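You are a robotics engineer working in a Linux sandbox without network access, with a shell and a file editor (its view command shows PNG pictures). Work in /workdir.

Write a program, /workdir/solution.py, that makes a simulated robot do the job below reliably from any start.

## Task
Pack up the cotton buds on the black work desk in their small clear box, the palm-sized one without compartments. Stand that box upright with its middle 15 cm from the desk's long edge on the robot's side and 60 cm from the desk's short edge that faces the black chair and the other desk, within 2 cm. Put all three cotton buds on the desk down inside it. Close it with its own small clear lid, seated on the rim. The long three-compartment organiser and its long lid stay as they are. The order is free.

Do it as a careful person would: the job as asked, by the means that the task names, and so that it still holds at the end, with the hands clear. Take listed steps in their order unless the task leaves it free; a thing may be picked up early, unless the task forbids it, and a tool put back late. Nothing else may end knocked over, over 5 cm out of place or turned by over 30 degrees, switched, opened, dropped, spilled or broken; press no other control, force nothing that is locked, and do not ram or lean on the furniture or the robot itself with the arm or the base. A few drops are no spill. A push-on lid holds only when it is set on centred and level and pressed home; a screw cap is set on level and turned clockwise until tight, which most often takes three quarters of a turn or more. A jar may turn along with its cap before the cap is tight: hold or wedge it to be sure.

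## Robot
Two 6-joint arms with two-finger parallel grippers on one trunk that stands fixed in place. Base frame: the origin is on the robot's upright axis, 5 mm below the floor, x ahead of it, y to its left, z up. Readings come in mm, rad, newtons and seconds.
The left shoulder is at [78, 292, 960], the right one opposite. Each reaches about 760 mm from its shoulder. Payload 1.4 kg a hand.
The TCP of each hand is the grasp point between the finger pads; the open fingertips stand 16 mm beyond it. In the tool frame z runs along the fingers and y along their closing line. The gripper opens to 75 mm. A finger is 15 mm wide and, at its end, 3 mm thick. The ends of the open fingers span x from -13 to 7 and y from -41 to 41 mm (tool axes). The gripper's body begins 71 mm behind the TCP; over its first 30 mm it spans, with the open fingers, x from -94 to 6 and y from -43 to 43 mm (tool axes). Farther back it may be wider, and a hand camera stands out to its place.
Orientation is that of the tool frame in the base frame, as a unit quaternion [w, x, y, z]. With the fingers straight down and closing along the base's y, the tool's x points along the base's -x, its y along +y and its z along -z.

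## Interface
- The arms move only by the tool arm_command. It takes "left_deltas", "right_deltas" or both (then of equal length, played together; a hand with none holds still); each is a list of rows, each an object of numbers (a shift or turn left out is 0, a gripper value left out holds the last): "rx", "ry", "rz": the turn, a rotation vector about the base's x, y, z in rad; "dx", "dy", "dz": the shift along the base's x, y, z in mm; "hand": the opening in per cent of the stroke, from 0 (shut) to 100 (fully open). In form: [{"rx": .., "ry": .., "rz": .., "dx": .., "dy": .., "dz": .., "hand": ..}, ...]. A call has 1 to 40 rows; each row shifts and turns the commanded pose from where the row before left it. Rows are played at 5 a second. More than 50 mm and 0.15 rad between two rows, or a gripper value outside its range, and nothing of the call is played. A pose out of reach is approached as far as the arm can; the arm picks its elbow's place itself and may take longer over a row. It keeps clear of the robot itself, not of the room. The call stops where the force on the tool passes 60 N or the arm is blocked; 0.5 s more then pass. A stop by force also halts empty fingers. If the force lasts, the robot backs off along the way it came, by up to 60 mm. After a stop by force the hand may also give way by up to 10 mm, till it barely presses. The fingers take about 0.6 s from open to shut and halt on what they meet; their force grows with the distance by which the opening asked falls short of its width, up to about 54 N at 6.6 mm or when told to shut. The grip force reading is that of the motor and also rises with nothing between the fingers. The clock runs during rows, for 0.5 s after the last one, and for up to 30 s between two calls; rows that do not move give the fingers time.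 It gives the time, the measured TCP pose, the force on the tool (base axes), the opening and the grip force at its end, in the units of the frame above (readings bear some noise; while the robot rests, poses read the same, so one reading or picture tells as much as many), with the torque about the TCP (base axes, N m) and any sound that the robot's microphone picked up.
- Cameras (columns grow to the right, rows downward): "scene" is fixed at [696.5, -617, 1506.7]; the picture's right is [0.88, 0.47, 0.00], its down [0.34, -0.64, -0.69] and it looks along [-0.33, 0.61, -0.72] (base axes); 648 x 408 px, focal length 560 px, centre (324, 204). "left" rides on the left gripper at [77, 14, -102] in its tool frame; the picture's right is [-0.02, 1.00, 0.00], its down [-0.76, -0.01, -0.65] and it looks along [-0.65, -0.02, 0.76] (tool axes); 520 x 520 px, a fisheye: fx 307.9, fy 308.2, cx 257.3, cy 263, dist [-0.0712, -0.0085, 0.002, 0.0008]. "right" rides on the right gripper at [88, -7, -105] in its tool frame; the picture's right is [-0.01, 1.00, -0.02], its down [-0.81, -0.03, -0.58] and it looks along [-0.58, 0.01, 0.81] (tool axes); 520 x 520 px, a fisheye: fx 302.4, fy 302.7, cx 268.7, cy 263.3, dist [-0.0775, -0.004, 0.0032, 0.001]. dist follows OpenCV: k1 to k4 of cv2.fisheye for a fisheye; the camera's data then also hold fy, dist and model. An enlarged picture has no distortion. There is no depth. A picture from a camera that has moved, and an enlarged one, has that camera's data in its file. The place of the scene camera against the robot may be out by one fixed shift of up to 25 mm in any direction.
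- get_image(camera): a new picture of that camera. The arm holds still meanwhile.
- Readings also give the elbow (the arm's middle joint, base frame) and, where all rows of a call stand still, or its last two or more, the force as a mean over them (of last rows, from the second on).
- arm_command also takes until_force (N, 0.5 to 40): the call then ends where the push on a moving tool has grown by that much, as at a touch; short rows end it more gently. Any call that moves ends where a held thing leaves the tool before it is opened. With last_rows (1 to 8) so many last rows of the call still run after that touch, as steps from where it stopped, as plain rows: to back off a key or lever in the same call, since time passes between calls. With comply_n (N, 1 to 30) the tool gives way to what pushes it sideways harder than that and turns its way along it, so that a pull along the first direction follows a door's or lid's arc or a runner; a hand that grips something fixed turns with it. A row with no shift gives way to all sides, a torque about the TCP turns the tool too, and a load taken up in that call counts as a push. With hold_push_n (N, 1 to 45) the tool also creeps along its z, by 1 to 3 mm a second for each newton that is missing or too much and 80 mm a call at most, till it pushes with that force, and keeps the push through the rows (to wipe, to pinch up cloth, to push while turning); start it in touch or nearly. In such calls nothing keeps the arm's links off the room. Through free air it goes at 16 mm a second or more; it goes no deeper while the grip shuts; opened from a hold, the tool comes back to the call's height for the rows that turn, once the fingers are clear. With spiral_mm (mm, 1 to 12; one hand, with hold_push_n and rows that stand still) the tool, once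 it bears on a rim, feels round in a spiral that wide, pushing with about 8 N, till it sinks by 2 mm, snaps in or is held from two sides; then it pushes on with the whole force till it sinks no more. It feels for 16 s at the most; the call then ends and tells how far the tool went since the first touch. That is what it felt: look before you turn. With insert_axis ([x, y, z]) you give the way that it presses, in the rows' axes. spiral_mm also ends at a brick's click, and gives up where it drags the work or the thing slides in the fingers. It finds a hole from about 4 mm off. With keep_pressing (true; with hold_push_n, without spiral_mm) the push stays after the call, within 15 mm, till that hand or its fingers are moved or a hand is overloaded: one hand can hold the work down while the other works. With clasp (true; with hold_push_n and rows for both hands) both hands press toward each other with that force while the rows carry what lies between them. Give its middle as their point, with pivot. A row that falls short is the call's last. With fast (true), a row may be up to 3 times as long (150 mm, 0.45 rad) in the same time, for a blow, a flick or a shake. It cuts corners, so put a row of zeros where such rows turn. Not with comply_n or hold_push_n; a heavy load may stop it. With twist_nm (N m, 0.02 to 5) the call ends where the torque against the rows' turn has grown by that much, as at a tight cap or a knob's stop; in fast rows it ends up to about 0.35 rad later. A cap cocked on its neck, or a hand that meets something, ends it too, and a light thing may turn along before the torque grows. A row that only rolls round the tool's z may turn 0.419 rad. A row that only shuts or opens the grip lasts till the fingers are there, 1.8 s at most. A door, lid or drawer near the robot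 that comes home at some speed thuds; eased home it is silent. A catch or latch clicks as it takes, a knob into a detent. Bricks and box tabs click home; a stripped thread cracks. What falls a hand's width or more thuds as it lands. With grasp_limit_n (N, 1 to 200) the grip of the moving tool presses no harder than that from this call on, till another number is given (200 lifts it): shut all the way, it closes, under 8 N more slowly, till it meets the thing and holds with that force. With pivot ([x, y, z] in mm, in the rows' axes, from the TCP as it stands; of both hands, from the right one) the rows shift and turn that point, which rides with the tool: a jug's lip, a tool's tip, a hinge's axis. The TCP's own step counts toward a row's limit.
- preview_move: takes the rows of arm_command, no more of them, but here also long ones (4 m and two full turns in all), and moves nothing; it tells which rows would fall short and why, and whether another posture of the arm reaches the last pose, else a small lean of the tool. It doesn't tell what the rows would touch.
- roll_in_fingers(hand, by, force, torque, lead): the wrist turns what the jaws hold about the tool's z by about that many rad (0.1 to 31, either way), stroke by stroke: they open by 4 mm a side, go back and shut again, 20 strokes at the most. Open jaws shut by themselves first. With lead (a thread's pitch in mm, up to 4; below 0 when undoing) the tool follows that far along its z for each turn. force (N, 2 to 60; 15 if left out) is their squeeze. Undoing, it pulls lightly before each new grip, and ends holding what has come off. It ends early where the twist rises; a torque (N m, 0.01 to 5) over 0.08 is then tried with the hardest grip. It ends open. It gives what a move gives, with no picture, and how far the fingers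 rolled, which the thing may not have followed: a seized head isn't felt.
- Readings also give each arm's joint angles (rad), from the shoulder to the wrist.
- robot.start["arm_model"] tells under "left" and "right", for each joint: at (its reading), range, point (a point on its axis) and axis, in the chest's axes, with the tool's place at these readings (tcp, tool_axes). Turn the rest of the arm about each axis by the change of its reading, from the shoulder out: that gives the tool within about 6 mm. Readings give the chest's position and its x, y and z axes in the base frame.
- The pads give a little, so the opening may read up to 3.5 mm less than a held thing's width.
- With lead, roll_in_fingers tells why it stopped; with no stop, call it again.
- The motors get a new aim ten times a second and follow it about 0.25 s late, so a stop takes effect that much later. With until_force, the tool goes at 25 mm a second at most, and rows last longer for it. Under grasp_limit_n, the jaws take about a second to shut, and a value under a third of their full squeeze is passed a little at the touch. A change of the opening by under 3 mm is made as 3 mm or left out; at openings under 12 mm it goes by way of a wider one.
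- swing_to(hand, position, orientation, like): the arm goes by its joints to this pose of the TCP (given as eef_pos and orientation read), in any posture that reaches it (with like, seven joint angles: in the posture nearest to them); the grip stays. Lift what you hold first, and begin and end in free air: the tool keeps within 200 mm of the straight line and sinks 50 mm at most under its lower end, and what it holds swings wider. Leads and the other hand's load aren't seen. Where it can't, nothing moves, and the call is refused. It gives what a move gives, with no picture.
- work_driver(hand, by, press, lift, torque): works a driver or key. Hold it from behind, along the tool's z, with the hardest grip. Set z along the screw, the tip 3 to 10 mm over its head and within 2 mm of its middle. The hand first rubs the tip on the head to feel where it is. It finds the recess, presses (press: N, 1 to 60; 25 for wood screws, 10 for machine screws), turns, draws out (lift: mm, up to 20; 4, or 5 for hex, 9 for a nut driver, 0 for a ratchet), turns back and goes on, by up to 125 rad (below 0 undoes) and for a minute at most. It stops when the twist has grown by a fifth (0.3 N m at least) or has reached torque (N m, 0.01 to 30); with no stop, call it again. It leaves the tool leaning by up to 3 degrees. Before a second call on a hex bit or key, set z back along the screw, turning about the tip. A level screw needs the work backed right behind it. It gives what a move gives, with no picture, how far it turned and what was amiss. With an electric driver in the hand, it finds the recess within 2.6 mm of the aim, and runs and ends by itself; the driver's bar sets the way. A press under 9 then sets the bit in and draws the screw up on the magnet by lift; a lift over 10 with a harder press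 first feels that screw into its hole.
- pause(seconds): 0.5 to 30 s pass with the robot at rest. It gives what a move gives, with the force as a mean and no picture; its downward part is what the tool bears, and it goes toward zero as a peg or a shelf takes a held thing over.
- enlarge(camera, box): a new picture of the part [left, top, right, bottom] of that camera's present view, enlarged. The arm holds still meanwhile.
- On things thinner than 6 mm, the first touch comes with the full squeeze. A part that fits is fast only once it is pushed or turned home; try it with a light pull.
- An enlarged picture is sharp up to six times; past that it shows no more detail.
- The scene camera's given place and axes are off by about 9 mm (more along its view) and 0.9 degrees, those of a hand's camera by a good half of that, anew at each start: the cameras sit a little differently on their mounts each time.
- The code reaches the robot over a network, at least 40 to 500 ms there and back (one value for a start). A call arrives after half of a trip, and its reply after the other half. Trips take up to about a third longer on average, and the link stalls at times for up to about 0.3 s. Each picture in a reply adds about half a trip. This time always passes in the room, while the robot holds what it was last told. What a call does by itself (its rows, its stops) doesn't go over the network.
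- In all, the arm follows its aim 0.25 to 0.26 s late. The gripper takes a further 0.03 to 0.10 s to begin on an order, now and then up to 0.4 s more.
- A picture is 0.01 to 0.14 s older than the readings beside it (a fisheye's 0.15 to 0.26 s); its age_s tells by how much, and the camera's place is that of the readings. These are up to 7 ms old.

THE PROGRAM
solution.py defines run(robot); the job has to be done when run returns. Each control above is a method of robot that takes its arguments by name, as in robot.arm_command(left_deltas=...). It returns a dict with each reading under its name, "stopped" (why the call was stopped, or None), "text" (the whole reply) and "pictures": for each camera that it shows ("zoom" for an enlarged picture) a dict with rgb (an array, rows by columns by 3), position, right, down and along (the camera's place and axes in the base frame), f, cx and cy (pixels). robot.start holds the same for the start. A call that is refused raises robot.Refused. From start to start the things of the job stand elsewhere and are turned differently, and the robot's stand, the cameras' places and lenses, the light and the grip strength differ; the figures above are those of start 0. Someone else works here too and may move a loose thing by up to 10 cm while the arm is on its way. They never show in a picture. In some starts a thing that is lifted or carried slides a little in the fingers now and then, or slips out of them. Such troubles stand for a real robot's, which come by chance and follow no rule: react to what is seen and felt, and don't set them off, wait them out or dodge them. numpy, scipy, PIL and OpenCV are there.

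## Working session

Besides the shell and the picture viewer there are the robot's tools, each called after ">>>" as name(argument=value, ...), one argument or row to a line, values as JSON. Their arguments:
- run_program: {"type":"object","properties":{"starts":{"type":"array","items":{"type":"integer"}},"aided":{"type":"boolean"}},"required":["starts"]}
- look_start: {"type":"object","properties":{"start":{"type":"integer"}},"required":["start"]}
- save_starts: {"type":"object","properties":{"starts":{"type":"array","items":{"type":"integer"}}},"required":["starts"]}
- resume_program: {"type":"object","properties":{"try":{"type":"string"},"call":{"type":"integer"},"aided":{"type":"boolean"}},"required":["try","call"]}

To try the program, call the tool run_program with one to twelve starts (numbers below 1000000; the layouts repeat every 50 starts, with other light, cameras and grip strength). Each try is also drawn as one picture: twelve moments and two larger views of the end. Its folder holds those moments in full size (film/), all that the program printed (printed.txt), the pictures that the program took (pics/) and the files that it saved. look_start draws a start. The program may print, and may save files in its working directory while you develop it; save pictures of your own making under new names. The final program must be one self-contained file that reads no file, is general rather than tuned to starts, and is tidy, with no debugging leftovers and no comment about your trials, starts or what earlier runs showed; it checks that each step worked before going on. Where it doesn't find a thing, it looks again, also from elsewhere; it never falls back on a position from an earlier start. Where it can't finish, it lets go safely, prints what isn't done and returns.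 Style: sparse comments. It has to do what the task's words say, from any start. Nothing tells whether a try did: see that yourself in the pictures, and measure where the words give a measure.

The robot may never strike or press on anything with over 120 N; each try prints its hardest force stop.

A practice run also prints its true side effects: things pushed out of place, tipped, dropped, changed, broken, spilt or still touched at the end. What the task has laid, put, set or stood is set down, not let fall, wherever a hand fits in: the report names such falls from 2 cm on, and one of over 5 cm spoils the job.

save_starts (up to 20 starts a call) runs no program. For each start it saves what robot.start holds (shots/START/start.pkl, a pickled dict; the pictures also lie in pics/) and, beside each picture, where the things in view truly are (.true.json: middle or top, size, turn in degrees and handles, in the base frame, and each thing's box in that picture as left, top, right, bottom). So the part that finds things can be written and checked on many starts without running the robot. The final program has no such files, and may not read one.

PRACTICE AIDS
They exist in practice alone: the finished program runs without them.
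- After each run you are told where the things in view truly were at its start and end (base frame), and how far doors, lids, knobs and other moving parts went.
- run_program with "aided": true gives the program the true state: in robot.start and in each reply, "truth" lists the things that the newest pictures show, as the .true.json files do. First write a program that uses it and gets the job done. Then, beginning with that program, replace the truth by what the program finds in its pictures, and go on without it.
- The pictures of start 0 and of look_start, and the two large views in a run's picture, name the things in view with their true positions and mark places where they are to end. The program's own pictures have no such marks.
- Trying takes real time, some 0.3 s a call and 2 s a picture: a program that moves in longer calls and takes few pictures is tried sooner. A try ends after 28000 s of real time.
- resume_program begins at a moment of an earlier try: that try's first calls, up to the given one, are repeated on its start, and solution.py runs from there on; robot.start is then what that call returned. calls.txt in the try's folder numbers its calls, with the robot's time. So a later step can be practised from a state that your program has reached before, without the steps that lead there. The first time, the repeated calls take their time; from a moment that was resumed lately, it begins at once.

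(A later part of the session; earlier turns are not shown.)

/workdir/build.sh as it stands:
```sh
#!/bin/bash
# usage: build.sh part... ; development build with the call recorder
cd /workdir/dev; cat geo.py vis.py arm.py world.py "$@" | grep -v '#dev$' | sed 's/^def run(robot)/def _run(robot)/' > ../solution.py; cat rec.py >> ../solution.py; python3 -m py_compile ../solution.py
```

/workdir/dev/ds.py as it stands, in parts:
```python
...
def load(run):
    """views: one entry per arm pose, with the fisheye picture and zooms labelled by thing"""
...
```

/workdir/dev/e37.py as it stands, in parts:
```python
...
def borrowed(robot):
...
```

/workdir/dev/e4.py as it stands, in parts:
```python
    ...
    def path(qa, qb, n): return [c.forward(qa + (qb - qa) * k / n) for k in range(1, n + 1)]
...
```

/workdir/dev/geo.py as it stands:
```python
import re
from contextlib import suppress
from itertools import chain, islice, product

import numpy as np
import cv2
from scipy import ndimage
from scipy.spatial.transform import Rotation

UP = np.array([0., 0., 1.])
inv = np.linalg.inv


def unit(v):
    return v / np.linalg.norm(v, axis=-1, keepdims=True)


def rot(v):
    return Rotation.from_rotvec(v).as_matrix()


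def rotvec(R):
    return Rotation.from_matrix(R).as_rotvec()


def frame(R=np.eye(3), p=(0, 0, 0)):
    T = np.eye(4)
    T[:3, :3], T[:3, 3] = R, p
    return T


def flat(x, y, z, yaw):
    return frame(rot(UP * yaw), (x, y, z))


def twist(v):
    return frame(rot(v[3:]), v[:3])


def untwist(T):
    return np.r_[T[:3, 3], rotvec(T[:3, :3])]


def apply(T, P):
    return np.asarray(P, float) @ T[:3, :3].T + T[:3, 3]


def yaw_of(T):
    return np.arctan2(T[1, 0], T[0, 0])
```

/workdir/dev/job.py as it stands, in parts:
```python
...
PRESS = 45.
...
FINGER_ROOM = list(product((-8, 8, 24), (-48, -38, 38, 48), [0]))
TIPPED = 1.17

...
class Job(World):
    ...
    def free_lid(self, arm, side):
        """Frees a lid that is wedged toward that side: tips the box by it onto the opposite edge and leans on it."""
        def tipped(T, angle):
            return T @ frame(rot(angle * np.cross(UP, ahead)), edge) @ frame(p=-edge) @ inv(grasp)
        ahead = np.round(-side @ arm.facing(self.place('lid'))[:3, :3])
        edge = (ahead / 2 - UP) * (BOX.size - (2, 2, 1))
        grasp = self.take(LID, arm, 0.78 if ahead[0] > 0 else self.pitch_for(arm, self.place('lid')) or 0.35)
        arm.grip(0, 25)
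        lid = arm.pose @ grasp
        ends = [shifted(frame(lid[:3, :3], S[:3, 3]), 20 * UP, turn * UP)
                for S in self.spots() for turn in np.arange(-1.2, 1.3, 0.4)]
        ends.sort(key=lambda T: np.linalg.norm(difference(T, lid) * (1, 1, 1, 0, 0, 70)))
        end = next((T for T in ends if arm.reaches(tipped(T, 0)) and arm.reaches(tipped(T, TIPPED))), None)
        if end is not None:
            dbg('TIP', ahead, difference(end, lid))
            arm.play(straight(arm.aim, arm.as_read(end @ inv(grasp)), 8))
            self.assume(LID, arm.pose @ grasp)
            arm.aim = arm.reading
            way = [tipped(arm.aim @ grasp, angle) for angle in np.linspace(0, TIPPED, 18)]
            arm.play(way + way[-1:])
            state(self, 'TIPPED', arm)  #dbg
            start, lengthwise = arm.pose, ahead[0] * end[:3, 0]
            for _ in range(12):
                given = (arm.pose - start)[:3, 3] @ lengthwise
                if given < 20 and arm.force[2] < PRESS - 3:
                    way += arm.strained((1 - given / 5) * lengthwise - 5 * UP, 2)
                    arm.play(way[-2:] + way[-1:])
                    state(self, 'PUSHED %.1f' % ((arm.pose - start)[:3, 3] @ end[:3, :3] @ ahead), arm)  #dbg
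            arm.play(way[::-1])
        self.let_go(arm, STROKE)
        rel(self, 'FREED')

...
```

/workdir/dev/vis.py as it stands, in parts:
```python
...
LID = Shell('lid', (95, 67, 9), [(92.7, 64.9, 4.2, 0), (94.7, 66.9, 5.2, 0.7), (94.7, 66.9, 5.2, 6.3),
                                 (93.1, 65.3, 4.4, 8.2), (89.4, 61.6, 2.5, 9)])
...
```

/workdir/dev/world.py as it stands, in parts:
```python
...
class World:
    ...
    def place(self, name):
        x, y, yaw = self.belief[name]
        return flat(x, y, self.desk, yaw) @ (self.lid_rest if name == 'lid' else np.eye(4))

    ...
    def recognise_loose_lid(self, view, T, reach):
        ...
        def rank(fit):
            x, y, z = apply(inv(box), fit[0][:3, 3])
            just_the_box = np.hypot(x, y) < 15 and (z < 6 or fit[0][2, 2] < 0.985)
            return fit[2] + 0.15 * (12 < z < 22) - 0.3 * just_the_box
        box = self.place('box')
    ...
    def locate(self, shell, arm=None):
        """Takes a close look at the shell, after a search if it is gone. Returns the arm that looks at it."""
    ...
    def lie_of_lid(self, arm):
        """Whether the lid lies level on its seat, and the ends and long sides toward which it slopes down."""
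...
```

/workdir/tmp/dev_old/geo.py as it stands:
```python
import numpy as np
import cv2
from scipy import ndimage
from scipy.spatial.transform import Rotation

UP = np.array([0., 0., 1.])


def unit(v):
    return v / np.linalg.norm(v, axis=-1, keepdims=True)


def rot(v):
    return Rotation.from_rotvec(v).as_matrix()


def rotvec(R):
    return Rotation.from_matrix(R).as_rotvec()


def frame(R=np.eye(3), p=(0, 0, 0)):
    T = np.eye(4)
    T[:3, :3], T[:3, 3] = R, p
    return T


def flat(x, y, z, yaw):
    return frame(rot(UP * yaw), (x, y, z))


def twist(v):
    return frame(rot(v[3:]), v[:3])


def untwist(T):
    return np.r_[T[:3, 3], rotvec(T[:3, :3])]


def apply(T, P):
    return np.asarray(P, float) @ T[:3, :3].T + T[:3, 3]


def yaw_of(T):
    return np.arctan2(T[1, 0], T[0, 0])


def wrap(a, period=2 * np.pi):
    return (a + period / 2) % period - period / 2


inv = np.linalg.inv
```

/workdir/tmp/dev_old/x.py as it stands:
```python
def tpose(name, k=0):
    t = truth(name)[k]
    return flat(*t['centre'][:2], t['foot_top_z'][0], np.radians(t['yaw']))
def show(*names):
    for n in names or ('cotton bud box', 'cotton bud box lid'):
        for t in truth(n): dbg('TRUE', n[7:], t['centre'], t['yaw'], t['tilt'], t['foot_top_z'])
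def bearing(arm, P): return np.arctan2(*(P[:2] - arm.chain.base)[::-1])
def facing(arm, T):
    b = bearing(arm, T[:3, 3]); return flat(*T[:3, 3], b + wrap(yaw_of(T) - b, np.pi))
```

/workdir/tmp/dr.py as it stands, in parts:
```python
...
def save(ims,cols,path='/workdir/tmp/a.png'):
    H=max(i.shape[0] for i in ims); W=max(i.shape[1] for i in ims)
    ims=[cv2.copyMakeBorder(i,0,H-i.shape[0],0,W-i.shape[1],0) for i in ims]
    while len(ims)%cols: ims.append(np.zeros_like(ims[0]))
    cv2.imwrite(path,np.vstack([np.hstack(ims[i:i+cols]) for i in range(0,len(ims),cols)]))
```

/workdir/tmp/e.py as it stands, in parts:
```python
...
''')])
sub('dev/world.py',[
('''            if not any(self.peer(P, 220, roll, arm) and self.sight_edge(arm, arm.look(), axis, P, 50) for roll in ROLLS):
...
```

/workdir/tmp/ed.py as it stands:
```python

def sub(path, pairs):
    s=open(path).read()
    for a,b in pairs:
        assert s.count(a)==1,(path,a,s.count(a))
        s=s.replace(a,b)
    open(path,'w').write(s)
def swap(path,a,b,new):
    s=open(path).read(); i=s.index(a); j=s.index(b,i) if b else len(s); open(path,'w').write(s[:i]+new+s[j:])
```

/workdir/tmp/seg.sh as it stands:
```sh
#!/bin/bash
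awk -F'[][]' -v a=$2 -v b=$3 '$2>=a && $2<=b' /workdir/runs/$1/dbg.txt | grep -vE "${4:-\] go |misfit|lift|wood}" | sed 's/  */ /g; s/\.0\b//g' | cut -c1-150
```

```bash
cd /workdir && bash tmp/seg.sh 091_start51 0 70 | grep -v "cand\|moved" | head -60; grep -n "^def recognise" -A32 dev/vis.py; grep -n "^def fit_shell" -A50 dev/vis.py;  grep -n "^def tells_apart" -A22 dev/vis.py
```

```text
[6] fit 0.82 0.68
[6] fit 0 0.52
[6] fit 0.99 0.64
[6] fit 0 0.64
[6] see right lid 0.64 [-1.9 -0.35] [22.63 4.28 8.17]
[8] fit 0.79 0.63
[8] fit 0 0.51
[8] fit 0.99 0.62
[8] fit 0 0.62
[8] see right lid 0.62 [-0. -0.05] [21.76 4.61 7.27]
[10] fit 0.84 0.57
[10] fit 0 0.53
[10] fit 0.98 0.63
[10] fit 0 0.62
[10] see right lid 0.63 [-1.48 -0.73] [21.78 5. -9.15]
[12] fit 0.78 0.6
[12] fit 0 0.6
[12] fit 0.97 0.71
[12] fit 0 0.71
[12] see right lid 0.71 [ 1.04 -0.61] [16.54 6.77 -0.82]
[12] LIE 15.15 19.16 [-5.96 -4.81 56.32]
[16] TAKE lid right 0.1 66.7 [-0.6 -1.65 14.75] [-1.2 -1.3 1.6]
[19] fit 0 0.16
[19] see right box NOT
[26] fit 0.77 0.66
[26] fit 0 0.51
[26] fit 0.99 0.63
[26] fit 0.25 0.34
[26] fit 0 0.63
[26] see right lid 0.63 [ 0.5 -0.75] [22.8 4.45 8.04]
[28] fit 0.81 0.62
[28] fit 0 0.5
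[28] fit 0.99 0.61
[28] fit 0 0.61
[28] see right lid 0.61 [-0.02 0.22] [22.12 4.43 7.49]
[30] fit 0.87 0.54
[30] fit 0 0.52
[30] fit 0.98 0.61
[30] fit 0 0.6
[30] see right lid 0.6 [-1.8 -0.72] [22.78 4.7 -9.98]
[32] fit 0.78 0.59
[32] fit 0 0.59
[32] fit 0.97 0.7
[32] fit 0 0.7
[32] see right lid 0.7 [ 0.79 -0.65] [16.71 6.78 -0.65]
[32] LIE 9.05 16.71 [-1.87 -6.54 56.59]
[36] TAKE lid right 0.1 66.7 [ 0.97 1. 17.18] [0.6 0.4 1.1]
[39] fit 0 0.24
[39] see right box NOT
[40] HELD 0.47 [-4.84 2.08 3.84 -0.39 0.78 0.26]
[42] ON [-3.2 -2.58 24.92 0.07 0.08 0.17] [-0.6 0. 3.8]
[45] REL FREE box [393, -65] -9 lid [ -2. -12. 12.] -1 tilt 6 [14. 30.] belief [-7. 1.]
[47] pushed right 0.1 5.7
[50] REL NUDGE box [400, -30] -10 lid [ -3. -12. 12.] -1 tilt 6 [14. 30.] belief [-5. 7.]
[52] fit 0.8 0.6
[52] fit 0 0.25
[52] fit 0.97 0.58
[52] fit 0 0.57
[52] see right lid 0.6 [1.88 8.67] [-3.76 -0.86 -0.62]
[52] fit 0.74 0.55
215:def recognise(view, shell, T, reach, slant=0.05):
216-    """The convincing fits of the shell within reach (mm) of T, best first. A wide reach takes in all turns."""
217-    half = np.full(2, 65. + reach)
218-    m = Map(View(view.pic, inv(T) @ view.T), 0, -half, half, 2.)
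219-    yaws = np.radians(np.arange(-90, 90, 3) if reach > 20 else np.arange(-12, 13, 3))
220-    fits, spread = [], (8, 8, 5, slant, slant, .1)
221-    for match, S in match_shell(m, shell, 2, yaws) + [(0., np.eye(4))]:
222-        fit = fit_shell(view, shell, fit_shell(view, shell, T @ S, spread)[0], spread)
223-        dbg('   fit', match, fit[2])
224-        if fit[2] + 0.55 * max(0, match - 0.6) > 0.58:
225-            fits.append(fit)
226-    return sorted(fits, key=lambda fit: -fit[2])
227-
228-
229-def shows_rim(view, T):
230-    """Whether the thin bright line of an open box's rim runs round the box pose T."""
231-    s, ridges = np.arange(-3.6, 3.7, 0.2), []
232-    for k in range(4):
233-        x, y = np.meshgrid(BOX.size[k % 2] / 2 - 1.2 + s, np.linspace(-0.4, 0.4, 120) * BOX.size[1 - k % 2])
234-        side = T @ flat(0, 0, BOX.size[2], k * np.pi / 2)
235-        grey, _ = view.sample(apply(side, np.dstack([x, y, 0 * x])), view.grey, 0.2)
236-        level = np.log(grey.reshape(6, 20, -1).mean(axis=1) + 15)
237-        sides = np.maximum(level[:, s < -1.3].mean(axis=1), level[:, s > 1.3].mean(axis=1))
238-        ridges.append(level[:, abs(s) < 1].max(axis=1) - sides)
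239-    dbg('   rim', np.median(ridges))
240-    return np.median(ridges) > 0.06
241-
242-
243-def tells_apart(view, shell, T, score):
244-    """Whether both its rim and its silhouette say that the thing at T is this shell and not the other."""
245-    rival, _, rival_score = (recognise(view, mate(shell), T, 10) or [(T, None, 0.)])[0]
246-    dbg('   rival', rival_score)
247-    return rival_score < score + 0.02 and shows_rim(view, T if shell is BOX else rival) == (shell is BOX)
192:def fit_shell(view, shell, T, spread):
193-    """Refines the pose T on the silhouette. Returns it with its information matrix and a score in 0..1."""
194-    prior = np.diag(1 / np.square(spread, dtype=float))
195-    start, pixel = T, view.pixel_mm(T[:3, 3])
196-    for width in (2.5, 1.6, 1.0, 0.6, 0.4, 0.3):
197-        width = max(width, 0.6 * pixel)
198-        X, tangent, normal = outline(shell, T, view.eye)
199-        s, evidence, seen = edge_evidence(view, X, tangent, normal, 1 + 2.5 * width)
200-        n, r = normal @ T[:3, :3], apply(inv(T), X)
201-        A = np.c_[n, np.cross(r, n)]
202-        away, step = untwist(inv(start) @ T), np.zeros(6)
203-        for _ in range(8):
204-            like = evidence * np.exp(-0.5 * ((s - (A @ step)[:, None]) / width) ** 2)
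205-            support = like.max(axis=1) * seen
206-            offset = (like ** 2 @ s) / (np.sum(like ** 2, axis=1) + 1e-12)
207-            w = support / (8 * width ** 2)
208-            info = A.T @ (A * w[:, None])
209-            step = np.linalg.solve(info + prior, A.T @ (w * offset) - prior @ away)
210-        T = T @ twist(step)
211-    fit_shell.dbg = X, normal, offset - A @ step, support, seen
212-    return T, info, support.sum() / max(seen.sum(), 0.7 * len(seen))
213-
214-
215-def recognise(view, shell, T, reach, slant=0.05):
216-    """The convincing fits of the shell within reach (mm) of T, best first. A wide reach takes in all turns."""
217-    half = np.full(2, 65. + reach)
218-    m = Map(View(view.pic, inv(T) @ view.T), 0, -half, half, 2.)
219-    yaws = np.radians(np.arange(-90, 90, 3) if reach > 20 else np.arange(-12, 13, 3))
220-    fits, spread = [], (8, 8, 5, slant, slant, .1)
221-    for match, S in match_shell(m, shell, 2, yaws) + [(0., np.eye(4))]:
222-        fit = fit_shell(view, shell, fit_shell(view, shell, T @ S, spread)[0], spread)
223-        dbg('   fit', match, fit[2])
224-        if fit[2] + 0.55 * max(0, match - 0.6) > 0.58:
225-            fits.append(fit)
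226-    return sorted(fits, key=lambda fit: -fit[2])
227-
228-
229-def shows_rim(view, T):
230-    """Whether the thin bright line of an open box's rim runs round the box pose T."""
231-    s, ridges = np.arange(-3.6, 3.7, 0.2), []
232-    for k in range(4):
233-        x, y = np.meshgrid(BOX.size[k % 2] / 2 - 1.2 + s, np.linspace(-0.4, 0.4, 120) * BOX.size[1 - k % 2])
234-        side = T @ flat(0, 0, BOX.size[2], k * np.pi / 2)
235-        grey, _ = view.sample(apply(side, np.dstack([x, y, 0 * x])), view.grey, 0.2)
236-        level = np.log(grey.reshape(6, 20, -1).mean(axis=1) + 15)
237-        sides = np.maximum(level[:, s < -1.3].mean(axis=1), level[:, s > 1.3].mean(axis=1))
238-        ridges.append(level[:, abs(s) < 1].max(axis=1) - sides)
239-    dbg('   rim', np.median(ridges))
240-    return np.median(ridges) > 0.06
241-
242-
243:def tells_apart(view, shell, T, score):
244-    """Whether both its rim and its silhouette say that the thing at T is this shell and not the other."""
245-    rival, _, rival_score = (recognise(view, mate(shell), T, 10) or [(T, None, 0.)])[0]
246-    dbg('   rival', rival_score)
247-    return rival_score < score + 0.02 and shows_rim(view, T if shell is BOX else rival) == (shell is BOX)
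248-
249-
250-def is_speckled(view, T):
251-    """Whether dark specks cover the flat thing at T, as on a printed sheet or a filled pouch."""
252-    grid = np.dstack(np.meshgrid(np.arange(-32, 32, .5), np.arange(-20, 20, .5), 0.))
253-    grey, _ = view.sample(apply(T, grid), view.grey, 0.5)
254-    specks = cv2.morphologyEx(np.log(grey + 15), cv2.MORPH_BLACKHAT, np.ones((11, 11)))
255-    return np.median(specks.reshape(5, 16, 8, 16).max(axis=(1, 3))) > 0.2
256-
257-
258-BUD_LENGTH, STICK = 73., 48.
259-BUD_ENDS = np.array([(-BUD_LENGTH / 2, 0, 0), (BUD_LENGTH / 2, 0, 0)])
260-
261-
262-def match_buds(m, count=6):
263-    """Rough poses of bright, thin strokes as long as a bud, best first."""
264-    level = np.log(m.grey + 25)
265-    width = 2 * int(5 / m.step) + 1
```

```bash
cd /workdir && for d in runs/083_*; do awk '/pushed/{p=1} p&&/see (right|left|scene) lid/{s=$0; getline; if ($0 ~ /moved/) getline; while ($0 !~ /misfit/ && n++ < 6) getline; print FILENAME, s, $0; p=0; n=0}' $d/dbg.txt; done | sed 's/runs.083_//; s/.dbg.txt//; s/  */ /g; s/\[[0-9]*\] misfit [0-9.]*//' | awk '{if ($6+0 < 0.72) print}' | cut -c1-140; sed -n '/^\[52\]/p' runs/091_start51/dbg.txt
```

```text
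start101 [86] see right lid 0.66 [-3.83 -4.44] [ 26.53 -1.12 -13.02]  err [-2.56 3.24 12.25 0.29]
start121 [128] see left lid 0.64 [-7.04 -8.83] [18.91 7.48 -3.96]  err [6.55 1.16 3.48 0.49]
start302 [157] see right lid 0.66 [-4.51 -0.3 ] [ 20.61 5.78 -10.45]  err [ 2.14 -5.05 5.66 -1.74]
start302 [198] see right lid 0.63 [-2.39 -3.55] [16.73 0.4 -3.66]  err [ 7.98 -4.25 1.81 -0.07]
start302 [216] see right lid 0.71 [-7.98 -0.01] [16.04 0.16 -3.94]  err [ 3.06 -3.78 1.15 0.09]
start302 [236] see right lid 0.65 [-2.11 -1.47] [16.78 0.57 -3.53]  err [ 6.25 -4.04 1.88 0.61]
start302 [254] see right lid 0.65 [-15.44 0.32] [18.27 4.29 -4.14]  err [ 3.96 -3.71 4.43 0.44]
start302 [347] see right lid 0.62 [-5.98 -1.26] [21.6 -7.96 -7.26]  err [ 0.77 -4.84 6.77 -1.22]
start304 [92] see right lid 0.65 [ 1.78 -7.88] [19.34 -5.24 -3.85]  err [ 0.94 -0.6 3.41 0.4 ]
start304 [111] see right lid 0.65 [1.44 2.71] [16.77 -0.81 -4.5 ]  err [ 0.86 -1.17 0.87 0.47]
start304 [129] see right lid 0.55 [ -2.9 -13.69] [21.05 4.65 -4.69]  err [ 1.33 -0.99 6.14 0.04]
start304 [148] see right lid 0.64 [-1.6 22.03] [19.16 -6.03 -3.41]  err [ 0.68 -1.09 3.29 -0.03]
start304 [167] see right lid 0.64 [ 0.16 -8.97] [19.32 -5.43 -3.91]  err [ 0.97 -1.58 4.43 0.45]
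start304 [186] see right lid 0.69 [ 2.24 13.21] [16.72 -0.14 -3.81]  err [ 0.77 -2. 0.84 -0.02]
start304 [205] see right lid 0.65 [-0.77 -7.7 ] [17.3 -0.26 -5.23]  err [ 1. -1.26 1.41 0.59]
start304 [241] see right lid 0.66 [ -0.8 -21.89] [17.27 -0.35 -3.53]  err [ 0.14 -0.83 1.35 0.51]
start304 [261] see right lid 0.7 [ 2.49 22.42] [17.03 -0.04 -3.32]  err [ 0.37 -1.32 1.14 0.47]
start304 [280] see right lid 0.66 [0.33 2.84] [16.97 0.01 -3.61]  err [ 1.03 -0.68 1.07 0.21]
start304 [298] see right lid 0.69 [ 0.26 10.43] [18.72 5.19 -3.83]  err [ 0.88 -0.8 3.82 -0.27]
start304 [318] see right lid 0.66 [ -1.03 -10.89] [16.96 0.19 -3.62]  err [ 0.76 -0.41 1.06 0.16]
start304 [336] see right lid 0.68 [4.37 9.89] [18.98 5.01 -3.68]  err [ 0.98 -0.4 3.09 -0.14]
start304 [355] see right lid 0.66 [ 1.65 -7.7 ] [17.01 0.35 -3.72]  err [ 0.97 -0.92 1.09 0.56]
start309 [238] see right lid 0.7 [-3.18 2.87] [ 21.35 -10.05 -3.19]  err [ 0.34 -2.12 5.02 -0.15]
start309 [260] see right lid 0.67 [-1.27 -6.15] [ 21.15 -10.64 -3.31]  err [ 1.37 -3.05 4.83 0.16]
start312 [98] see right lid 0.67 [ 0.06 -0.2 ] [19.9 -7.34 -2.97]  err [-0.36 1.02 4.72 -0.09]
start312 [117] see right lid 0.64 [-9.54 -7.07] [17.71 -0.5 -3.9 ]  err [-0.73 1.51 3.58 -0.15]
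start312 [135] see right lid 0.64 [-1.71 -2.7 ] [20.87 -9.78 -2.87]  err [-0.62 1.33 5.76 0.33]
start42 [119] see right lid 0.66 [-1.66 0.85] [18.93 -3.96 -3.78]  err [ 3.48 -2.16 2.24 0.42]
start42 [137] see right lid 0.7 [-13.05 -9.68] [17.78 5.54 -3.32]  err [ 3.64 -2.64 3.06 -0.27]
start42 [155] see right lid 0.7 [-1.78 -1.11] [18.17 -2.35 -3.88]  err [ 3.64 -2.54 1.47 -0.14]
start42 [173] see right lid 0.7 [-14.16 1.53] [18.93 5.82 -4.29]  err [ 3.11 -2.17 3.26 0.45]
start42 [192] see right lid 0.63 [-3.54 -0.57] [21.05 -9.04 -3. ]  err [ 3.58 -2.34 5.36 -0.17]
start42 [216] see right lid 0.63 [-20.86 1.55] [18.75 4.3 -2.82]  err [ 3.21 -2.59 4.06 0.44]
start42 [235] see right lid 0.63 [-3.56 -1.22] [ 22.35 -10.29 -2.17]  err [ 3.46 -3.27 6.68 0.94]
start42 [259] see right lid 0.62 [ -0.96 -11.45] [-2.43 -0.46 -5.97] [261] fit 0.55 0.61
start51 [99] see right lid 0.65 [-0.41 -3.23] [25.98 3.9 -7.48]  err [-2.16 -0.83 11.59 -1.98]
start51 [196] see right lid 0.71 [-4. 2.3] [16.55 -0.9 -3.56]  err [-2.02 1. 1.28 -0.55]
start51 [253] see right lid 0.66 [-1.09 -4.37] [25.54 2.85 -6.85]  err [-1.98 -1.71 10.31 -1.64]
start51 [291] see right lid 0.7 [-11.86 -5.25] [18.79 1.33 -0.3 ]  err [-2.34 1.72 -2.41 -0.43]
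[52]    fit 0.8 0.6
[52]    fit 0.0 0.25
[52]    fit 0.97 0.58
[52]    fit 0.0 0.57
[52] see right lid 0.6 [1.88 8.67] [-3.76 -0.86 -0.62]
[52]    fit 0.74 0.55
[52]    fit 0.0 0.6
[52]    rival 0.6
[52]    rim 0.08
```

```bash
cd /workdir && bash tmp/seg.sh 091_start51 53 80 | grep -v "cand" | head -40
```

```text
[54] fit 0.74 0.61
[54] fit 0.3 0.43
[54] fit 0 0.53
[54] fit 0.94 0.57
[54] fit 0.28 0.28
[54] fit 0 0.59
[54] see right lid 0.61 [10.5 6.9] [-5.07 0.79 0.32]
[54] fit 0.57 0.57
[54] fit 0 0.57
[54] rival 0
[54] rim -0.04
[56] fit 0.74 0.53
[56] fit 0.34 0.4
[56] fit 0 0.46
[56] see right box 0.53 [-4.16 15.34] [ 1.27 0.71 -0.74]
[57] PACKED 0 0 []
[57] TRUE bud [428, 196, 760] -139 0 [758, 762]
[57] TRUE bud [356, -2, 760] 65 0 [758, 762]
[57] TRUE bud [586, 70, 760] 91 0 [758, 762]
[57] TRUE bud box [400, -30, 768] -10 0 [758, 778]
[60] bud scene [ 1.9 -1.94]
[61] bud scene [-0.33 -1.63]
[62] bud scene None
[63] bud scene None
[64] bud scene None
[65] bud scene None
[73] bud left None
[80] bud left None
```

```bash
cd /workdir && cat runs/07[0-5]_*/dbg.txt runs/065_*/dbg.txt | grep -E "see (left|right) lid 0" | sed 's/.*\] \[ *//; s/ .*//' | awk '$1<8{h[int($1+100.5)-100]++} END{for(k in h) print k, h[k]}' | sort -n | tr '\n' ';'; python3 - <<'E'
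import sys; sys.path.insert(0,'tmp')
from ed import sub
sub('dev/world.py',[("fit[2] + 0.15 * (12 < z < 22) - 0.3 * just_the_box","fit[2] + 0.15 * (12 < z < 22) + 0.025 * min(0, z + 1) - 0.3 * just_the_box")])
sub('dev/job.py',[("TIPPED = 1.17","TIPPED = 1.12"),("0.78 if ahead[0] > 0","0.75 if ahead[0] > 0"),("(1 - given / 5) * lengthwise","(0.9 - given / 4) * lengthwise"),("arm.force[2] < PRESS - 3","arm.force[2] < 38"),("given < 20 and","given < 8 and")])
E
./build.sh x.py job.py e37.py
```

```text
-15 1;-10 6;-9 6;-8 20;-7 17;-6 13;-5 6;-4 12;-3 11;-2 18;-1 105;0 187;1 46;2 23;3 5;4 4;7 1;
```

>>> resume_program(
  try="055_start51",
  call=143,
  aided=true,
)

```text
start 51: the program ran to its end; ended at 826 s after 182 calls; force stops 0; side effects: bud box lid is still touched; picture: runs/093_start51/film.png
truly, at the start (base frame, mm): cotton bud box middle [401.0, -124.0, 768.0], turned -3.0 degrees; work desk top [652.0, 47.0, 758.0], turned -91.0 degrees; cotton bud middle [428.0, 196.0, 760.0], turned -139.0 degrees; cotton bud middle [357.0, -3.0, 760.0], turned 64.0 degrees; cotton bud middle [586.0, 70.0, 760.0], turned 91.0 degrees; cotton bud box lid middle [582.0, -150.0, 763.0], turned 29.0 degrees; practice tile middle [559.0, 397.0, 763.0], turned -18.0 degrees
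truly, at the end (base frame, mm): cotton bud box middle [416.0, 6.0, 778.0], turned -2.0 degrees; work desk top [652.0, 47.0, 758.0], turned -91.0 degrees; cotton bud middle [428.0, 196.0, 760.0], turned -139.0 degrees; cotton bud middle [348.0, 60.0, 760.0], turned 85.0 degrees; cotton bud middle [586.0, 70.0, 760.0], turned 91.0 degrees; cotton bud box lid middle [416.0, -1.0, 790.0], turned -3.0 degrees; pink bead pouch middle [731.0, -30.0, 761.0]; silver stud pouch middle [737.0, -105.0, 761.0]; practice tile middle [559.0, 397.0, 763.0], turned -18.0 degrees; sixty second key middle [616.0, 502.0, 848.0], slid to -0.0 (shut 0.0, open 2.0); thirty second key middle [617.0, 586.0, 848.0], slid to -0.0 (shut 0.0, open 2.0); nail sticker sheet middle [658.0, -317.0, 759.0], its own corners [[635.0, -363.0, 758.0], [696.0, -352.0, 758.0], [681.0, -271.0, 758.0], [620.0, -283.0, 758.0]], 100% lying open; clear box lid middle [800.0, 141.0, 764.0], turned -89.0 degrees; black bead pouch middle [747.0, -255.0, 765.0]; nail lamp middle [651.0, 544.0, 803.0], turned -91.0 degrees; pearl bead pouch middle [789.0, -228.0, 761.0]
truly, parts that move: sixty second key slides from 0 (shut) to 2 (open) mm: -0 at the start, -0 to -0 on the way, -0 at the end; thirty second key slides from 0 (shut) to 2 (open) mm: -0 at the start, -0 to -0 on the way, -0 at the end
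LIE False [] [[-0.2 -1.  -0. ]]
LIE False [] [[-0.2 -1.  -0. ]]
LIE False [[-1.   0.2 -0. ]] [[-0.2 -1.  -0. ]]
LIE False [] [[-0.1 -1.  -0. ]]
LIE False [] [[-0.1 -1.  -0. ]]
LIE False [] [[-0.1 -1.  -0. ]]
 t66/60 dz15 2N | -0.9 t66/61 dz15 4N | -0.4 t66/61 dz15 9N | 0.1 t67/62 dz14 13N | 0.1 t67/62 dz14 17N | 0.6 t68/62 dz13 21N | 0.6 t68/62 dz13 27N | 0.9 t68/63 dz13 29N | 1.1 t68/63 dz13 33N | 1.6 t69/63 dz12 36N | LIE False [] [[-0.2 -1.  -0. ]]
LIE False [] [[-0.1 -1.  -0. ]]
GIVEUP the box was moved
[19] SETBACK the box was moved
[45] REL FREE -10 lid [ -2. -11. 12.] 0 tilt 6 [14. 30.] 
[50] REL NUDGE -10 lid [ -2. -11. 12.] -1 tilt 6 [14. 30.] 
[63] REL NUDGE -8 lid [ -2. -11. 12.] 0 tilt 6 [14. 30.] 
[76] REL NUDGE -7 lid [ -2. -11. 12.] 0 tilt 6 [14. 30.] 
[83] REL PRESSED -7 lid [ -2. -11. 12.] 0 tilt 6 [14. 29.] 
[99] SETBACK the box was moved
[118] TIP [-0. 1. -0.] [ 18.63 -11.69 2.54 -0. -0. 1.2 ]
[140] SETBACK stopped in row 3 (right hand): the arm was blocked (hand on something outside); the commanded pose is now the measured one
[159] REL NUDGE -2 lid [-1. -9. 12.] -1 tilt 6 [14. 30.] 
[166] REL PRESSED -2 lid [ 0. -9. 12.] -1 tilt 5 [14. 29.] 
[182] SETBACK the box was moved
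```

>>> resume_program(
  try="052_start121",
  call=243,
  aided=true,
)

```text
start 121: the program ran to its end; ended at 716 s after 60 calls; force stops 0; side effects: none; picture: runs/094_start121/film.png
truly, at the start (base frame, mm): cotton bud box middle [442.0, -271.0, 768.0], turned -5.0 degrees; work desk top [699.0, 34.0, 758.0], turned -93.0 degrees; cotton bud middle [409.0, 229.0, 760.0], turned 145.0 degrees; cotton bud middle [368.0, -177.0, 760.0], turned -118.0 degrees; cotton bud middle [576.0, 229.0, 760.0], turned 117.0 degrees; cotton bud box lid middle [631.0, 31.0, 762.0], turned -153.0 degrees
truly, at the end (base frame, mm): cotton bud box middle [431.0, 114.0, 768.0], turned 43.0 degrees; work desk top [699.0, 34.0, 758.0], turned -93.0 degrees; cotton bud middle [445.0, 105.0, 764.0], turned -142.0 degrees; cotton bud middle [422.0, 130.0, 764.0], turned -137.0 degrees; cotton bud middle [431.0, 121.0, 764.0], turned -139.0 degrees; cotton bud box lid middle [431.0, 114.0, 777.0], turned -137.0 degrees; practice tile middle [639.0, 346.0, 763.0], turned -40.0 degrees; pink bead pouch middle [775.0, -47.0, 761.0]; silver stud pouch middle [777.0, -122.0, 761.0]
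LIE False [[-1.  0.  0.]] []
 t64/61 dz10 4N | 1.7 t64/61 dz10 9N | 2.1 t64/61 dz10 15N | 2.3 t64/61 dz10 18N | 2.7 t65/61 dz10 22N | 3.1 t64/60 dz7 25N | 2.3 t63/60 dz5 29N | 1.1 t63/60 dz5 31N | 1.5 t63/60 dz5 36N | 1.4 t63/60 dz5 40N | LIE True [] []
CLOSED
[20] TIP [ 1. -0. -0.] [-53.26 -1.97 2.55 -0. -0. 0.8 ]
[45] REL FREED 43 lid [ 1. -1. 11.] 0 tilt 2 [15. 27.] 
[52] REL PRESSED 43 lid [0. 0. 9.] 0 tilt 0 [15. 24.]
```

>>> resume_program(
  try="083_start302",
  call=404,
  aided=true,
)

```text
start 302: the program ran to its end; ended at 1184 s after 45 calls; force stops 0; side effects: none; picture: runs/095_start302/film.png
truly, at the start (base frame, mm): cotton bud box middle [472.0, -126.0, 762.0], turned -2.0 degrees; work desk top [710.0, -6.0, 752.0], turned -92.0 degrees; cotton bud middle [387.0, 225.0, 754.0], turned -58.0 degrees; cotton bud middle [397.0, 28.0, 754.0], turned 155.0 degrees; cotton bud middle [637.0, 214.0, 754.0], turned -149.0 degrees; cotton bud box lid middle [674.0, -108.0, 757.0], turned -126.0 degrees; practice tile middle [656.0, 317.0, 757.0], turned 23.0 degrees; sixty second key middle [688.0, 450.0, 842.0], slid to -0.0 (shut 0.0, open 2.0)
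truly, at the end (base frame, mm): cotton bud box middle [486.0, -108.0, 762.0], turned -10.0 degrees; work desk top [710.0, -6.0, 752.0], turned -92.0 degrees; cotton bud middle [387.0, 225.0, 754.0], turned -58.0 degrees; cotton bud middle [397.0, 28.0, 754.0], turned 155.0 degrees; cotton bud middle [637.0, 214.0, 754.0], turned -149.0 degrees; cotton bud box lid middle [487.0, -108.0, 772.0], turned 170.0 degrees; pink bead pouch middle [786.0, -86.0, 755.0]; silver stud pouch middle [789.0, -161.0, 755.0]; nail sticker sheet middle [704.0, -371.0, 753.0], its own corners [[679.0, -416.0, 752.0], [740.0, -407.0, 752.0], [728.0, -326.0, 752.0], [667.0, -335.0, 752.0]], 100% lying open; black bead pouch middle [795.0, -311.0, 759.0]; pearl bead pouch middle [838.0, -286.0, 755.0]; gold stud pouch middle [823.0, -401.0, 756.0]; clear box lid middle [871.0, 87.0, 759.0], turned -99.0 degrees; thirty second key middle [692.0, 534.0, 842.0], slid to -0.0 (shut 0.0, open 2.0)
truly, parts that move: sixty second key slides from 0 (shut) to 2 (open) mm: -0 at the start, -0 to -0 on the way, -0 at the end; thirty second key slides from 0 (shut) to 2 (open) mm: -0 at the start, -0 to -0 on the way, -0 at the end
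LIE False [[-1.   0.1  0. ]] [[-0.1 -1.   0. ]]
LIE False [[-1.   0.2  0. ]] []
LIE True [] []
CLOSED
[17] REL NUDGE -10 lid [-4. 1. 12.] 0 tilt 3 [15. 29.] 
[30] REL NUDGE -10 lid [ 1. 0. 11.] 0 tilt 2 [15. 27.] 
[37] REL PRESSED -10 lid [ 1. 0. 10.] 0 tilt 0 [15. 24.]
```

```bash
cd /workdir && python3 - <<'E'
import pickle, numpy as np
from PIL import Image
L=pickle.load(open('runs/093_start51/log.pkl','rb'))
ims=[(i,L[i][2]['pictures']['zoom']['rgb']) for i in range(100,141) if L[i][0]=='enlarge']
print([i for i,_ in ims])
sel=[ims[k] for k in (2,3,4,-1)]
m=Image.new('RGB',(1600,400))
for k,(i,a) in enumerate(sel):
    im=Image.fromarray(a); im.thumbnail((400,400)); m.paste(im,(400*k,0))
m.save('tmp/a.png'); print(L[140][2]['text'][:600])
E
```

```text
[106, 108, 110, 112, 121, 123, 125, 127, 129, 131, 133, 135, 137, 139]
t: 709.7
left_eef_pos: [284.6, 452.3, 989.8]
left_orientation: [0.094, -0.003, 0.995, -0.014]
left_contact_force: [0.3, 0.3, -0.9]
left_wrist_torque: [0.0, 0.01, -0.03]
left_grip_width: 74.9
left_gripper_force: 0.1
left_joint angles: [-0.586, 0.007, 0.0, 1.761, 1.23, 1.445, -0.571]
left_elbow: [78.0, 312.0, 1223.8]
right_eef_pos: [383.7, 42.4, 809.7]
right_orientation: [0.3, -0.44, 0.722, -0.441]
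right_contact_force: [-0.8, -0.5, 1.3]
right_wrist_torque: [-0.07, -0.04, 0.02]
right_grip_width: 66.7
right_gripper_force: 23.0
right_joint angles: [1.136, 1.155, 0.0, 1.107, 0.866, 2.698, 0.033]
rig
```

View /workdir/tmp/a.png

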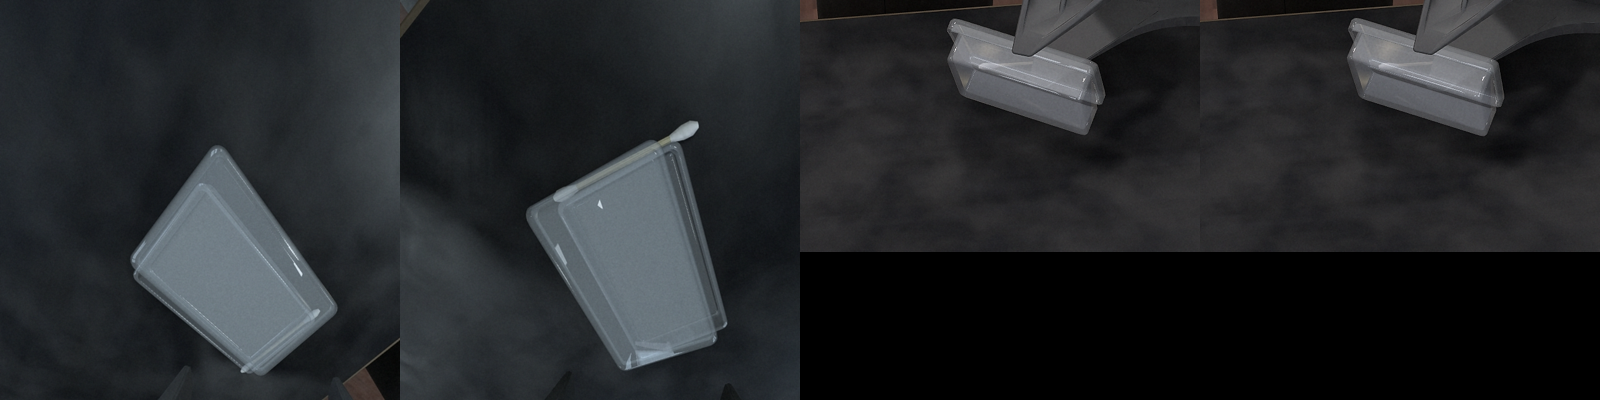

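```bash
cd /workdir && python3 - <<'E'
import sys; sys.path.insert(0,'tmp')
from ed import sub
sub('dev/job.py',[("""            for _ in range(12):
                given""","""            for _ in range(10):
                given""")])
E
cat > dev/e38.py <<'E'
def _run(robot):
    job = borrowed(robot)
    arm = job.locate(LID, job.worker); job.lie_of_lid(arm)
    job.free_lid(arm, arm.facing(job.place('lid'))[:3, 0] * (1, 1, 0))
    print('\n'.join(l.split('belief')[0] for l in _OUT if re.search('TIP |FREE|TAKE|SETBACK|DRAG', l)))
E
echo " 094_start121@60:052_start121" >> args.txt; ./build.sh x.py job.py e37.py e38.py
```

```text
(no output)
```

>>> resume_program(
  try="094_start121",
  call=60,
  aided=true,
)

```text
start 121: the program crashed; ended at 184 s after 12 calls; force stops 0; side effects: none; picture: runs/096_start121/film.png
truly, at the start (base frame, mm): cotton bud box middle [442.0, -271.0, 768.0], turned -5.0 degrees; work desk top [699.0, 34.0, 758.0], turned -93.0 degrees; cotton bud middle [409.0, 229.0, 760.0], turned 145.0 degrees; cotton bud middle [368.0, -177.0, 760.0], turned -118.0 degrees; cotton bud middle [576.0, 229.0, 760.0], turned 117.0 degrees; cotton bud box lid middle [631.0, 31.0, 762.0], turned -153.0 degrees
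truly, at the end (base frame, mm): cotton bud box middle [442.0, -271.0, 768.0], turned -5.0 degrees; work desk top [699.0, 34.0, 758.0], turned -93.0 degrees; cotton bud middle [409.0, 229.0, 760.0], turned 145.0 degrees; cotton bud middle [368.0, -177.0, 760.0], turned -118.0 degrees; cotton bud middle [576.0, 229.0, 760.0], turned 117.0 degrees; cotton bud box lid middle [631.0, 31.0, 762.0], turned -153.0 degrees; pink bead pouch middle [775.0, -47.0, 761.0]; silver stud pouch middle [777.0, -122.0, 761.0]; empty film wrapper middle [794.0, -182.0, 760.0], its own corners [[757.0, -166.0, 763.0], [756.0, -188.0, 758.0], [831.0, -198.0, 763.0], [833.0, -176.0, 759.0]], 87% lying open; clear box lid middle [855.0, 100.0, 764.0], turned -94.0 degrees; black bead pouch middle [781.0, -272.0, 765.0]; pearl bead pouch middle [824.0, -248.0, 761.0]; nail sticker sheet middle [689.0, -331.0, 758.0], its own corners [[664.0, -376.0, 758.0], [725.0, -367.0, 758.0], [714.0, -286.0, 758.0], [653.0, -295.0, 758.0]], 100% lying open; practice tile middle [639.0, 346.0, 763.0], turned -40.0 degrees; clear organiser box middle [974.0, 91.0, 786.0], turned -101.0 degrees; gold stud pouch middle [808.0, -363.0, 761.0]
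truly, parts that move: sixty second key slides from 0 (shut) to 2 (open) mm: -0 at the start, -0 to -0 on the way, -0 at the end; thirty second key slides from 0 (shut) to 2 (open) mm: -0 at the start, -0 to -0 on the way, -0 at the end
Traceback (most recent call last):
  File "solution.py", line 1765, in run
    try: _run(Rec(robot, old))
         ~~~~^^^^^^^^^^^^^^^^^
  File "solution.py", line 1721, in _run
    arm = job.locate(LID, job.worker); job.lie_of_lid(arm)
                                       ~~~~~~~~~~~~~~^^^^^
  File "solution.py", line 1116, in lie_of_lid
    raise Setback('the lid was lost from sight')
<run_path>.Setback: the lid was lost from sight
```

```bash
cd /workdir && tail -1 runs/094_start121/calls.txt; sed -i 's/094_start121@60/094_start121@303/' args.txt
```

```text
303 715.8 s enlarge
```

>>> resume_program(
  try="094_start121",
  call=303,
  aided=true,
)

```text
start 121: the program crashed; ended at 782 s after 39 calls; force stops 1, the hardest at 82 N; side effects: bud box lid is still touched; picture: runs/097_start121/film.png
truly, at the start (base frame, mm): cotton bud box middle [442.0, -271.0, 768.0], turned -5.0 degrees; work desk top [699.0, 34.0, 758.0], turned -93.0 degrees; cotton bud middle [409.0, 229.0, 760.0], turned 145.0 degrees; cotton bud middle [368.0, -177.0, 760.0], turned -118.0 degrees; cotton bud middle [576.0, 229.0, 760.0], turned 117.0 degrees; cotton bud box lid middle [631.0, 31.0, 762.0], turned -153.0 degrees
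truly, at the end (base frame, mm): cotton bud box middle [375.0, 85.0, 769.0], turned 43.0 degrees; work desk top [699.0, 34.0, 758.0], turned -93.0 degrees; cotton bud middle [390.0, 72.0, 765.0], turned -137.0 degrees; cotton bud middle [367.0, 94.0, 766.0], turned -140.0 degrees; cotton bud middle [378.0, 86.0, 766.0], turned -138.0 degrees; cotton bud box lid middle [375.0, 84.0, 779.0], turned -137.0 degrees; practice tile middle [639.0, 346.0, 763.0], turned -40.0 degrees; pink bead pouch middle [775.0, -47.0, 761.0]
 t62/62 dz4 1N | 0.6 t62/62 dz5 5N | 1.7 t62/62 dz5 10N | 2.2 t63/63 dz5 13N | 2.2 t63/63 dz4 17N | 1.8 t63/63 dz4 22N | 2.3 t62/62 dz4 26N | 1.6 t61/61 dz4 28N | 0.6 t60/60 dz4 31N | 0.3 t59/59 dz5 35N | Traceback (most recent call last):
  File "<frozen runpy>", line 203, in _run_module_as_main
  File "<frozen runpy>", line 88, in _run_code
  File "solution.py", line 1765, in run
    try: _run(Rec(robot, old))
         ~~~~^^^^^^^^^^^^^^^^^
  File "solution.py", line 1722, in _run
    job.free_lid(arm, arm.facing(job.place('lid'))[:3, 0] * (1, 1, 0))
    ~~~~~~~~~~~~^^^^^^^^^^^^^^^^^^^^^^^^^^^^^^^^^^^^^^^^^^^^^^^^^^^^^^
  File "solution.py", line 1584, in free_lid
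    arm.play(way[-2:] + way[-1:])
    ~~~~~~~~^^^^^^^^^^^^^^^^^^^^^
  File "solution.py", line 756, in play
    raise Setback(reply['stopped'] or 'a pose was out of reach')
<run_path>.Setback: stopped in row 3 (left hand): the force on the tool passed its limit at 82 N (the readings are from after the stop); the commanded pose is now the measured one
```

```bash
cd /workdir && ./build.sh x.py job.py e37.py
```

```text
(no output)
```

>>> resume_program(
  try="078_start42",
  call=366,
  aided=true,
)

```text
start 42: the program ran to its end; ended at 1083 s after 60 calls; force stops 0; side effects: none; picture: runs/098_start42/film.png
truly, at the start (base frame, mm): cotton bud box middle [425.0, -257.0, 763.0], turned -3.0 degrees; work desk top [736.0, 31.0, 753.0], turned -91.0 degrees; cotton bud middle [553.0, 216.0, 755.0], turned -42.0 degrees; cotton bud middle [412.0, -52.0, 755.0], turned 125.0 degrees; cotton bud middle [646.0, 118.0, 755.0], turned -170.0 degrees; cotton bud box lid middle [654.0, -6.0, 758.0], turned 2.0 degrees
truly, at the end (base frame, mm): cotton bud box middle [468.0, 165.0, 763.0], turned 50.0 degrees; work desk top [736.0, 31.0, 753.0], turned -91.0 degrees; cotton bud middle [480.0, 162.0, 759.0], turned 50.0 degrees; cotton bud middle [459.0, 179.0, 759.0], turned 47.0 degrees; cotton bud middle [467.0, 172.0, 759.0], turned -130.0 degrees; cotton bud box lid middle [468.0, 166.0, 773.0], turned 50.0 degrees; practice tile middle [678.0, 318.0, 758.0], turned -50.0 degrees; pink bead pouch middle [814.0, -48.0, 757.0]; sixty second key middle [706.0, 486.0, 843.0], slid to -0.0 (shut 0.0, open 2.0); clear box lid middle [883.0, 109.0, 760.0], turned -93.0 degrees; silver stud pouch middle [818.0, -123.0, 756.0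]
truly, parts that move: sixty second key slides from 0 (shut) to 2 (open) mm: -0 at the start, -0 to -0 on the way, -0 at the end; thirty second key slides from 0 (shut) to 2 (open) mm: -0 at the start, -0 to -0 on the way, -0 at the end
LIE False [[-1.  -0.1 -0. ]] []
 t64/61 dz9 0N | 0.8 t65/62 dz9 3N | 1.9 t65/62 dz9 6N | 2.5 t65/62 dz9 10N | 2.4 t66/62 dz9 13N | 3.1 t66/63 dz9 18N | 2.8 t66/63 dz9 22N | 1.9 t66/63 dz8 27N | 0.8 t66/63 dz8 29N | 0.9 t66/63 dz5 32N | 1.2 t66/63 dz5 37N | LIE True [] []
CLOSED
[17] TIP [ 1. -0. -0.] [-58.52 9.19 2.51 0. 0. 0.8 ]
[44] REL FREED 49 lid [ 0. 1. 12.] 0 tilt 2 [15. 28.] 
[52] REL PRESSED 50 lid [ 0. 1. 10.] 0 tilt 0 [15. 24.]
```

>>> resume_program(
  try="058_start101",
  call=217,
  aided=true,
)

```text
start 101: the program ran to its end; ended at 867 s after 118 calls; force stops 0; side effects: none; picture: runs/099_start101/film.png
truly, at the start (base frame, mm): cotton bud box middle [401.0, -124.0, 768.0], turned -3.0 degrees; work desk top [652.0, 47.0, 758.0], turned -91.0 degrees; cotton bud middle [428.0, 196.0, 760.0], turned -139.0 degrees; cotton bud middle [357.0, -3.0, 760.0], turned 64.0 degrees; cotton bud middle [586.0, 70.0, 760.0], turned 91.0 degrees; cotton bud box lid middle [582.0, -150.0, 763.0], turned 29.0 degrees; practice tile middle [559.0, 397.0, 763.0], turned -18.0 degrees; nail sticker sheet middle [658.0, -317.0, 759.0], its own corners [[635.0, -363.0, 758.0], [696.0, -352.0, 758.0], [681.0, -271.0, 758.0], [620.0, -283.0, 758.0]], 100% lying open
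truly, at the end (base frame, mm): cotton bud box middle [409.0, 33.0, 768.0], turned -43.0 degrees; work desk top [652.0, 47.0, 758.0], turned -91.0 degrees; cotton bud middle [394.0, 24.0, 764.0], turned 135.0 degrees; cotton bud middle [413.0, 45.0, 764.0], turned -46.0 degrees; cotton bud middle [402.0, 33.0, 764.0], turned 133.0 degrees; cotton bud box lid middle [409.0, 33.0, 778.0], turned -43.0 degrees; pink bead pouch middle [731.0, -30.0, 761.0]; silver stud pouch middle [737.0, -105.0, 761.0]; practice tile middle [559.0, 397.0, 763.0], turned -18.0 degrees; sixty second key middle [616.0, 502.0, 848.0], slid to -0.0 (shut 0.0, open 2.0); thirty second key middle [617.0, 586.0, 848.0], slid to -0.0 (shut 0.0, open 2.0); clear box lid middle [800.0, 141.0, 764.0], turned -89.0 degrees; nail sticker sheet middle [658.0, -317.0, 759.0], its own corners [[635.0, -363.0, 758.0], [696.0, -352.0, 758.0], [681.0, -271.0, 758.0], [620.0, -283.0, 758.0]], 100% lying open; nail lamp middle [651.0, 544.0, 803.0], turned -91.0 degrees
truly, parts that move: sixty second key slides from 0 (shut) to 2 (open) mm: -0 at the start, -0 to -0 on the way, -0 at the end; thirty second key slides from 0 (shut) to 2 (open) mm: -0 at the start, -0 to -0 on the way, -0 at the end
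LIE False [[-1. -0. -0.]] []
LIE False [[-1. -0. -0.]] []
LIE False [[-1. -0. -0.]] []
LIE False [[-1. -0. -0.]] []
 t64/61 dz9 1N | 1.4 t64/61 dz9 7N | 2.0 t65/61 dz10 10N | 2.3 t65/61 dz9 15N | 2.6 t64/61 dz5 17N | 1.4 t63/61 dz5 21N | 0.6 t62/60 dz5 26N | -2.6 t58/58 dz5 28N | -3.2 t55/55 dz6 31N | 7.4 t6/7 dz10 28N | 6.1 t6/6 dz10 31N | LIE True [] []
CLOSED
[12] DRAG left 0.1 0 [351.77 49.75] [369.46 16.11]
[34] REL NUDGE 1 lid [-4. 0. 12.] 1 tilt 3 [15. 30.] 
[41] REL PRESSED 1 lid [-5. 0. 12.] 1 tilt 3 [15. 29.] 
[57] SETBACK the box was moved
[75] TIP [ 1. -0. -0.] [ 4.81 8.63 1.2 -0. 0. -0.8 ]
[102] REL FREED -43 lid [ 0. -1. 10.] 0 tilt 0 [15. 24.] 
[110] REL PRESSED -43 lid [ 0. 0. 10.] 0 tilt 0 [15. 24.]
```

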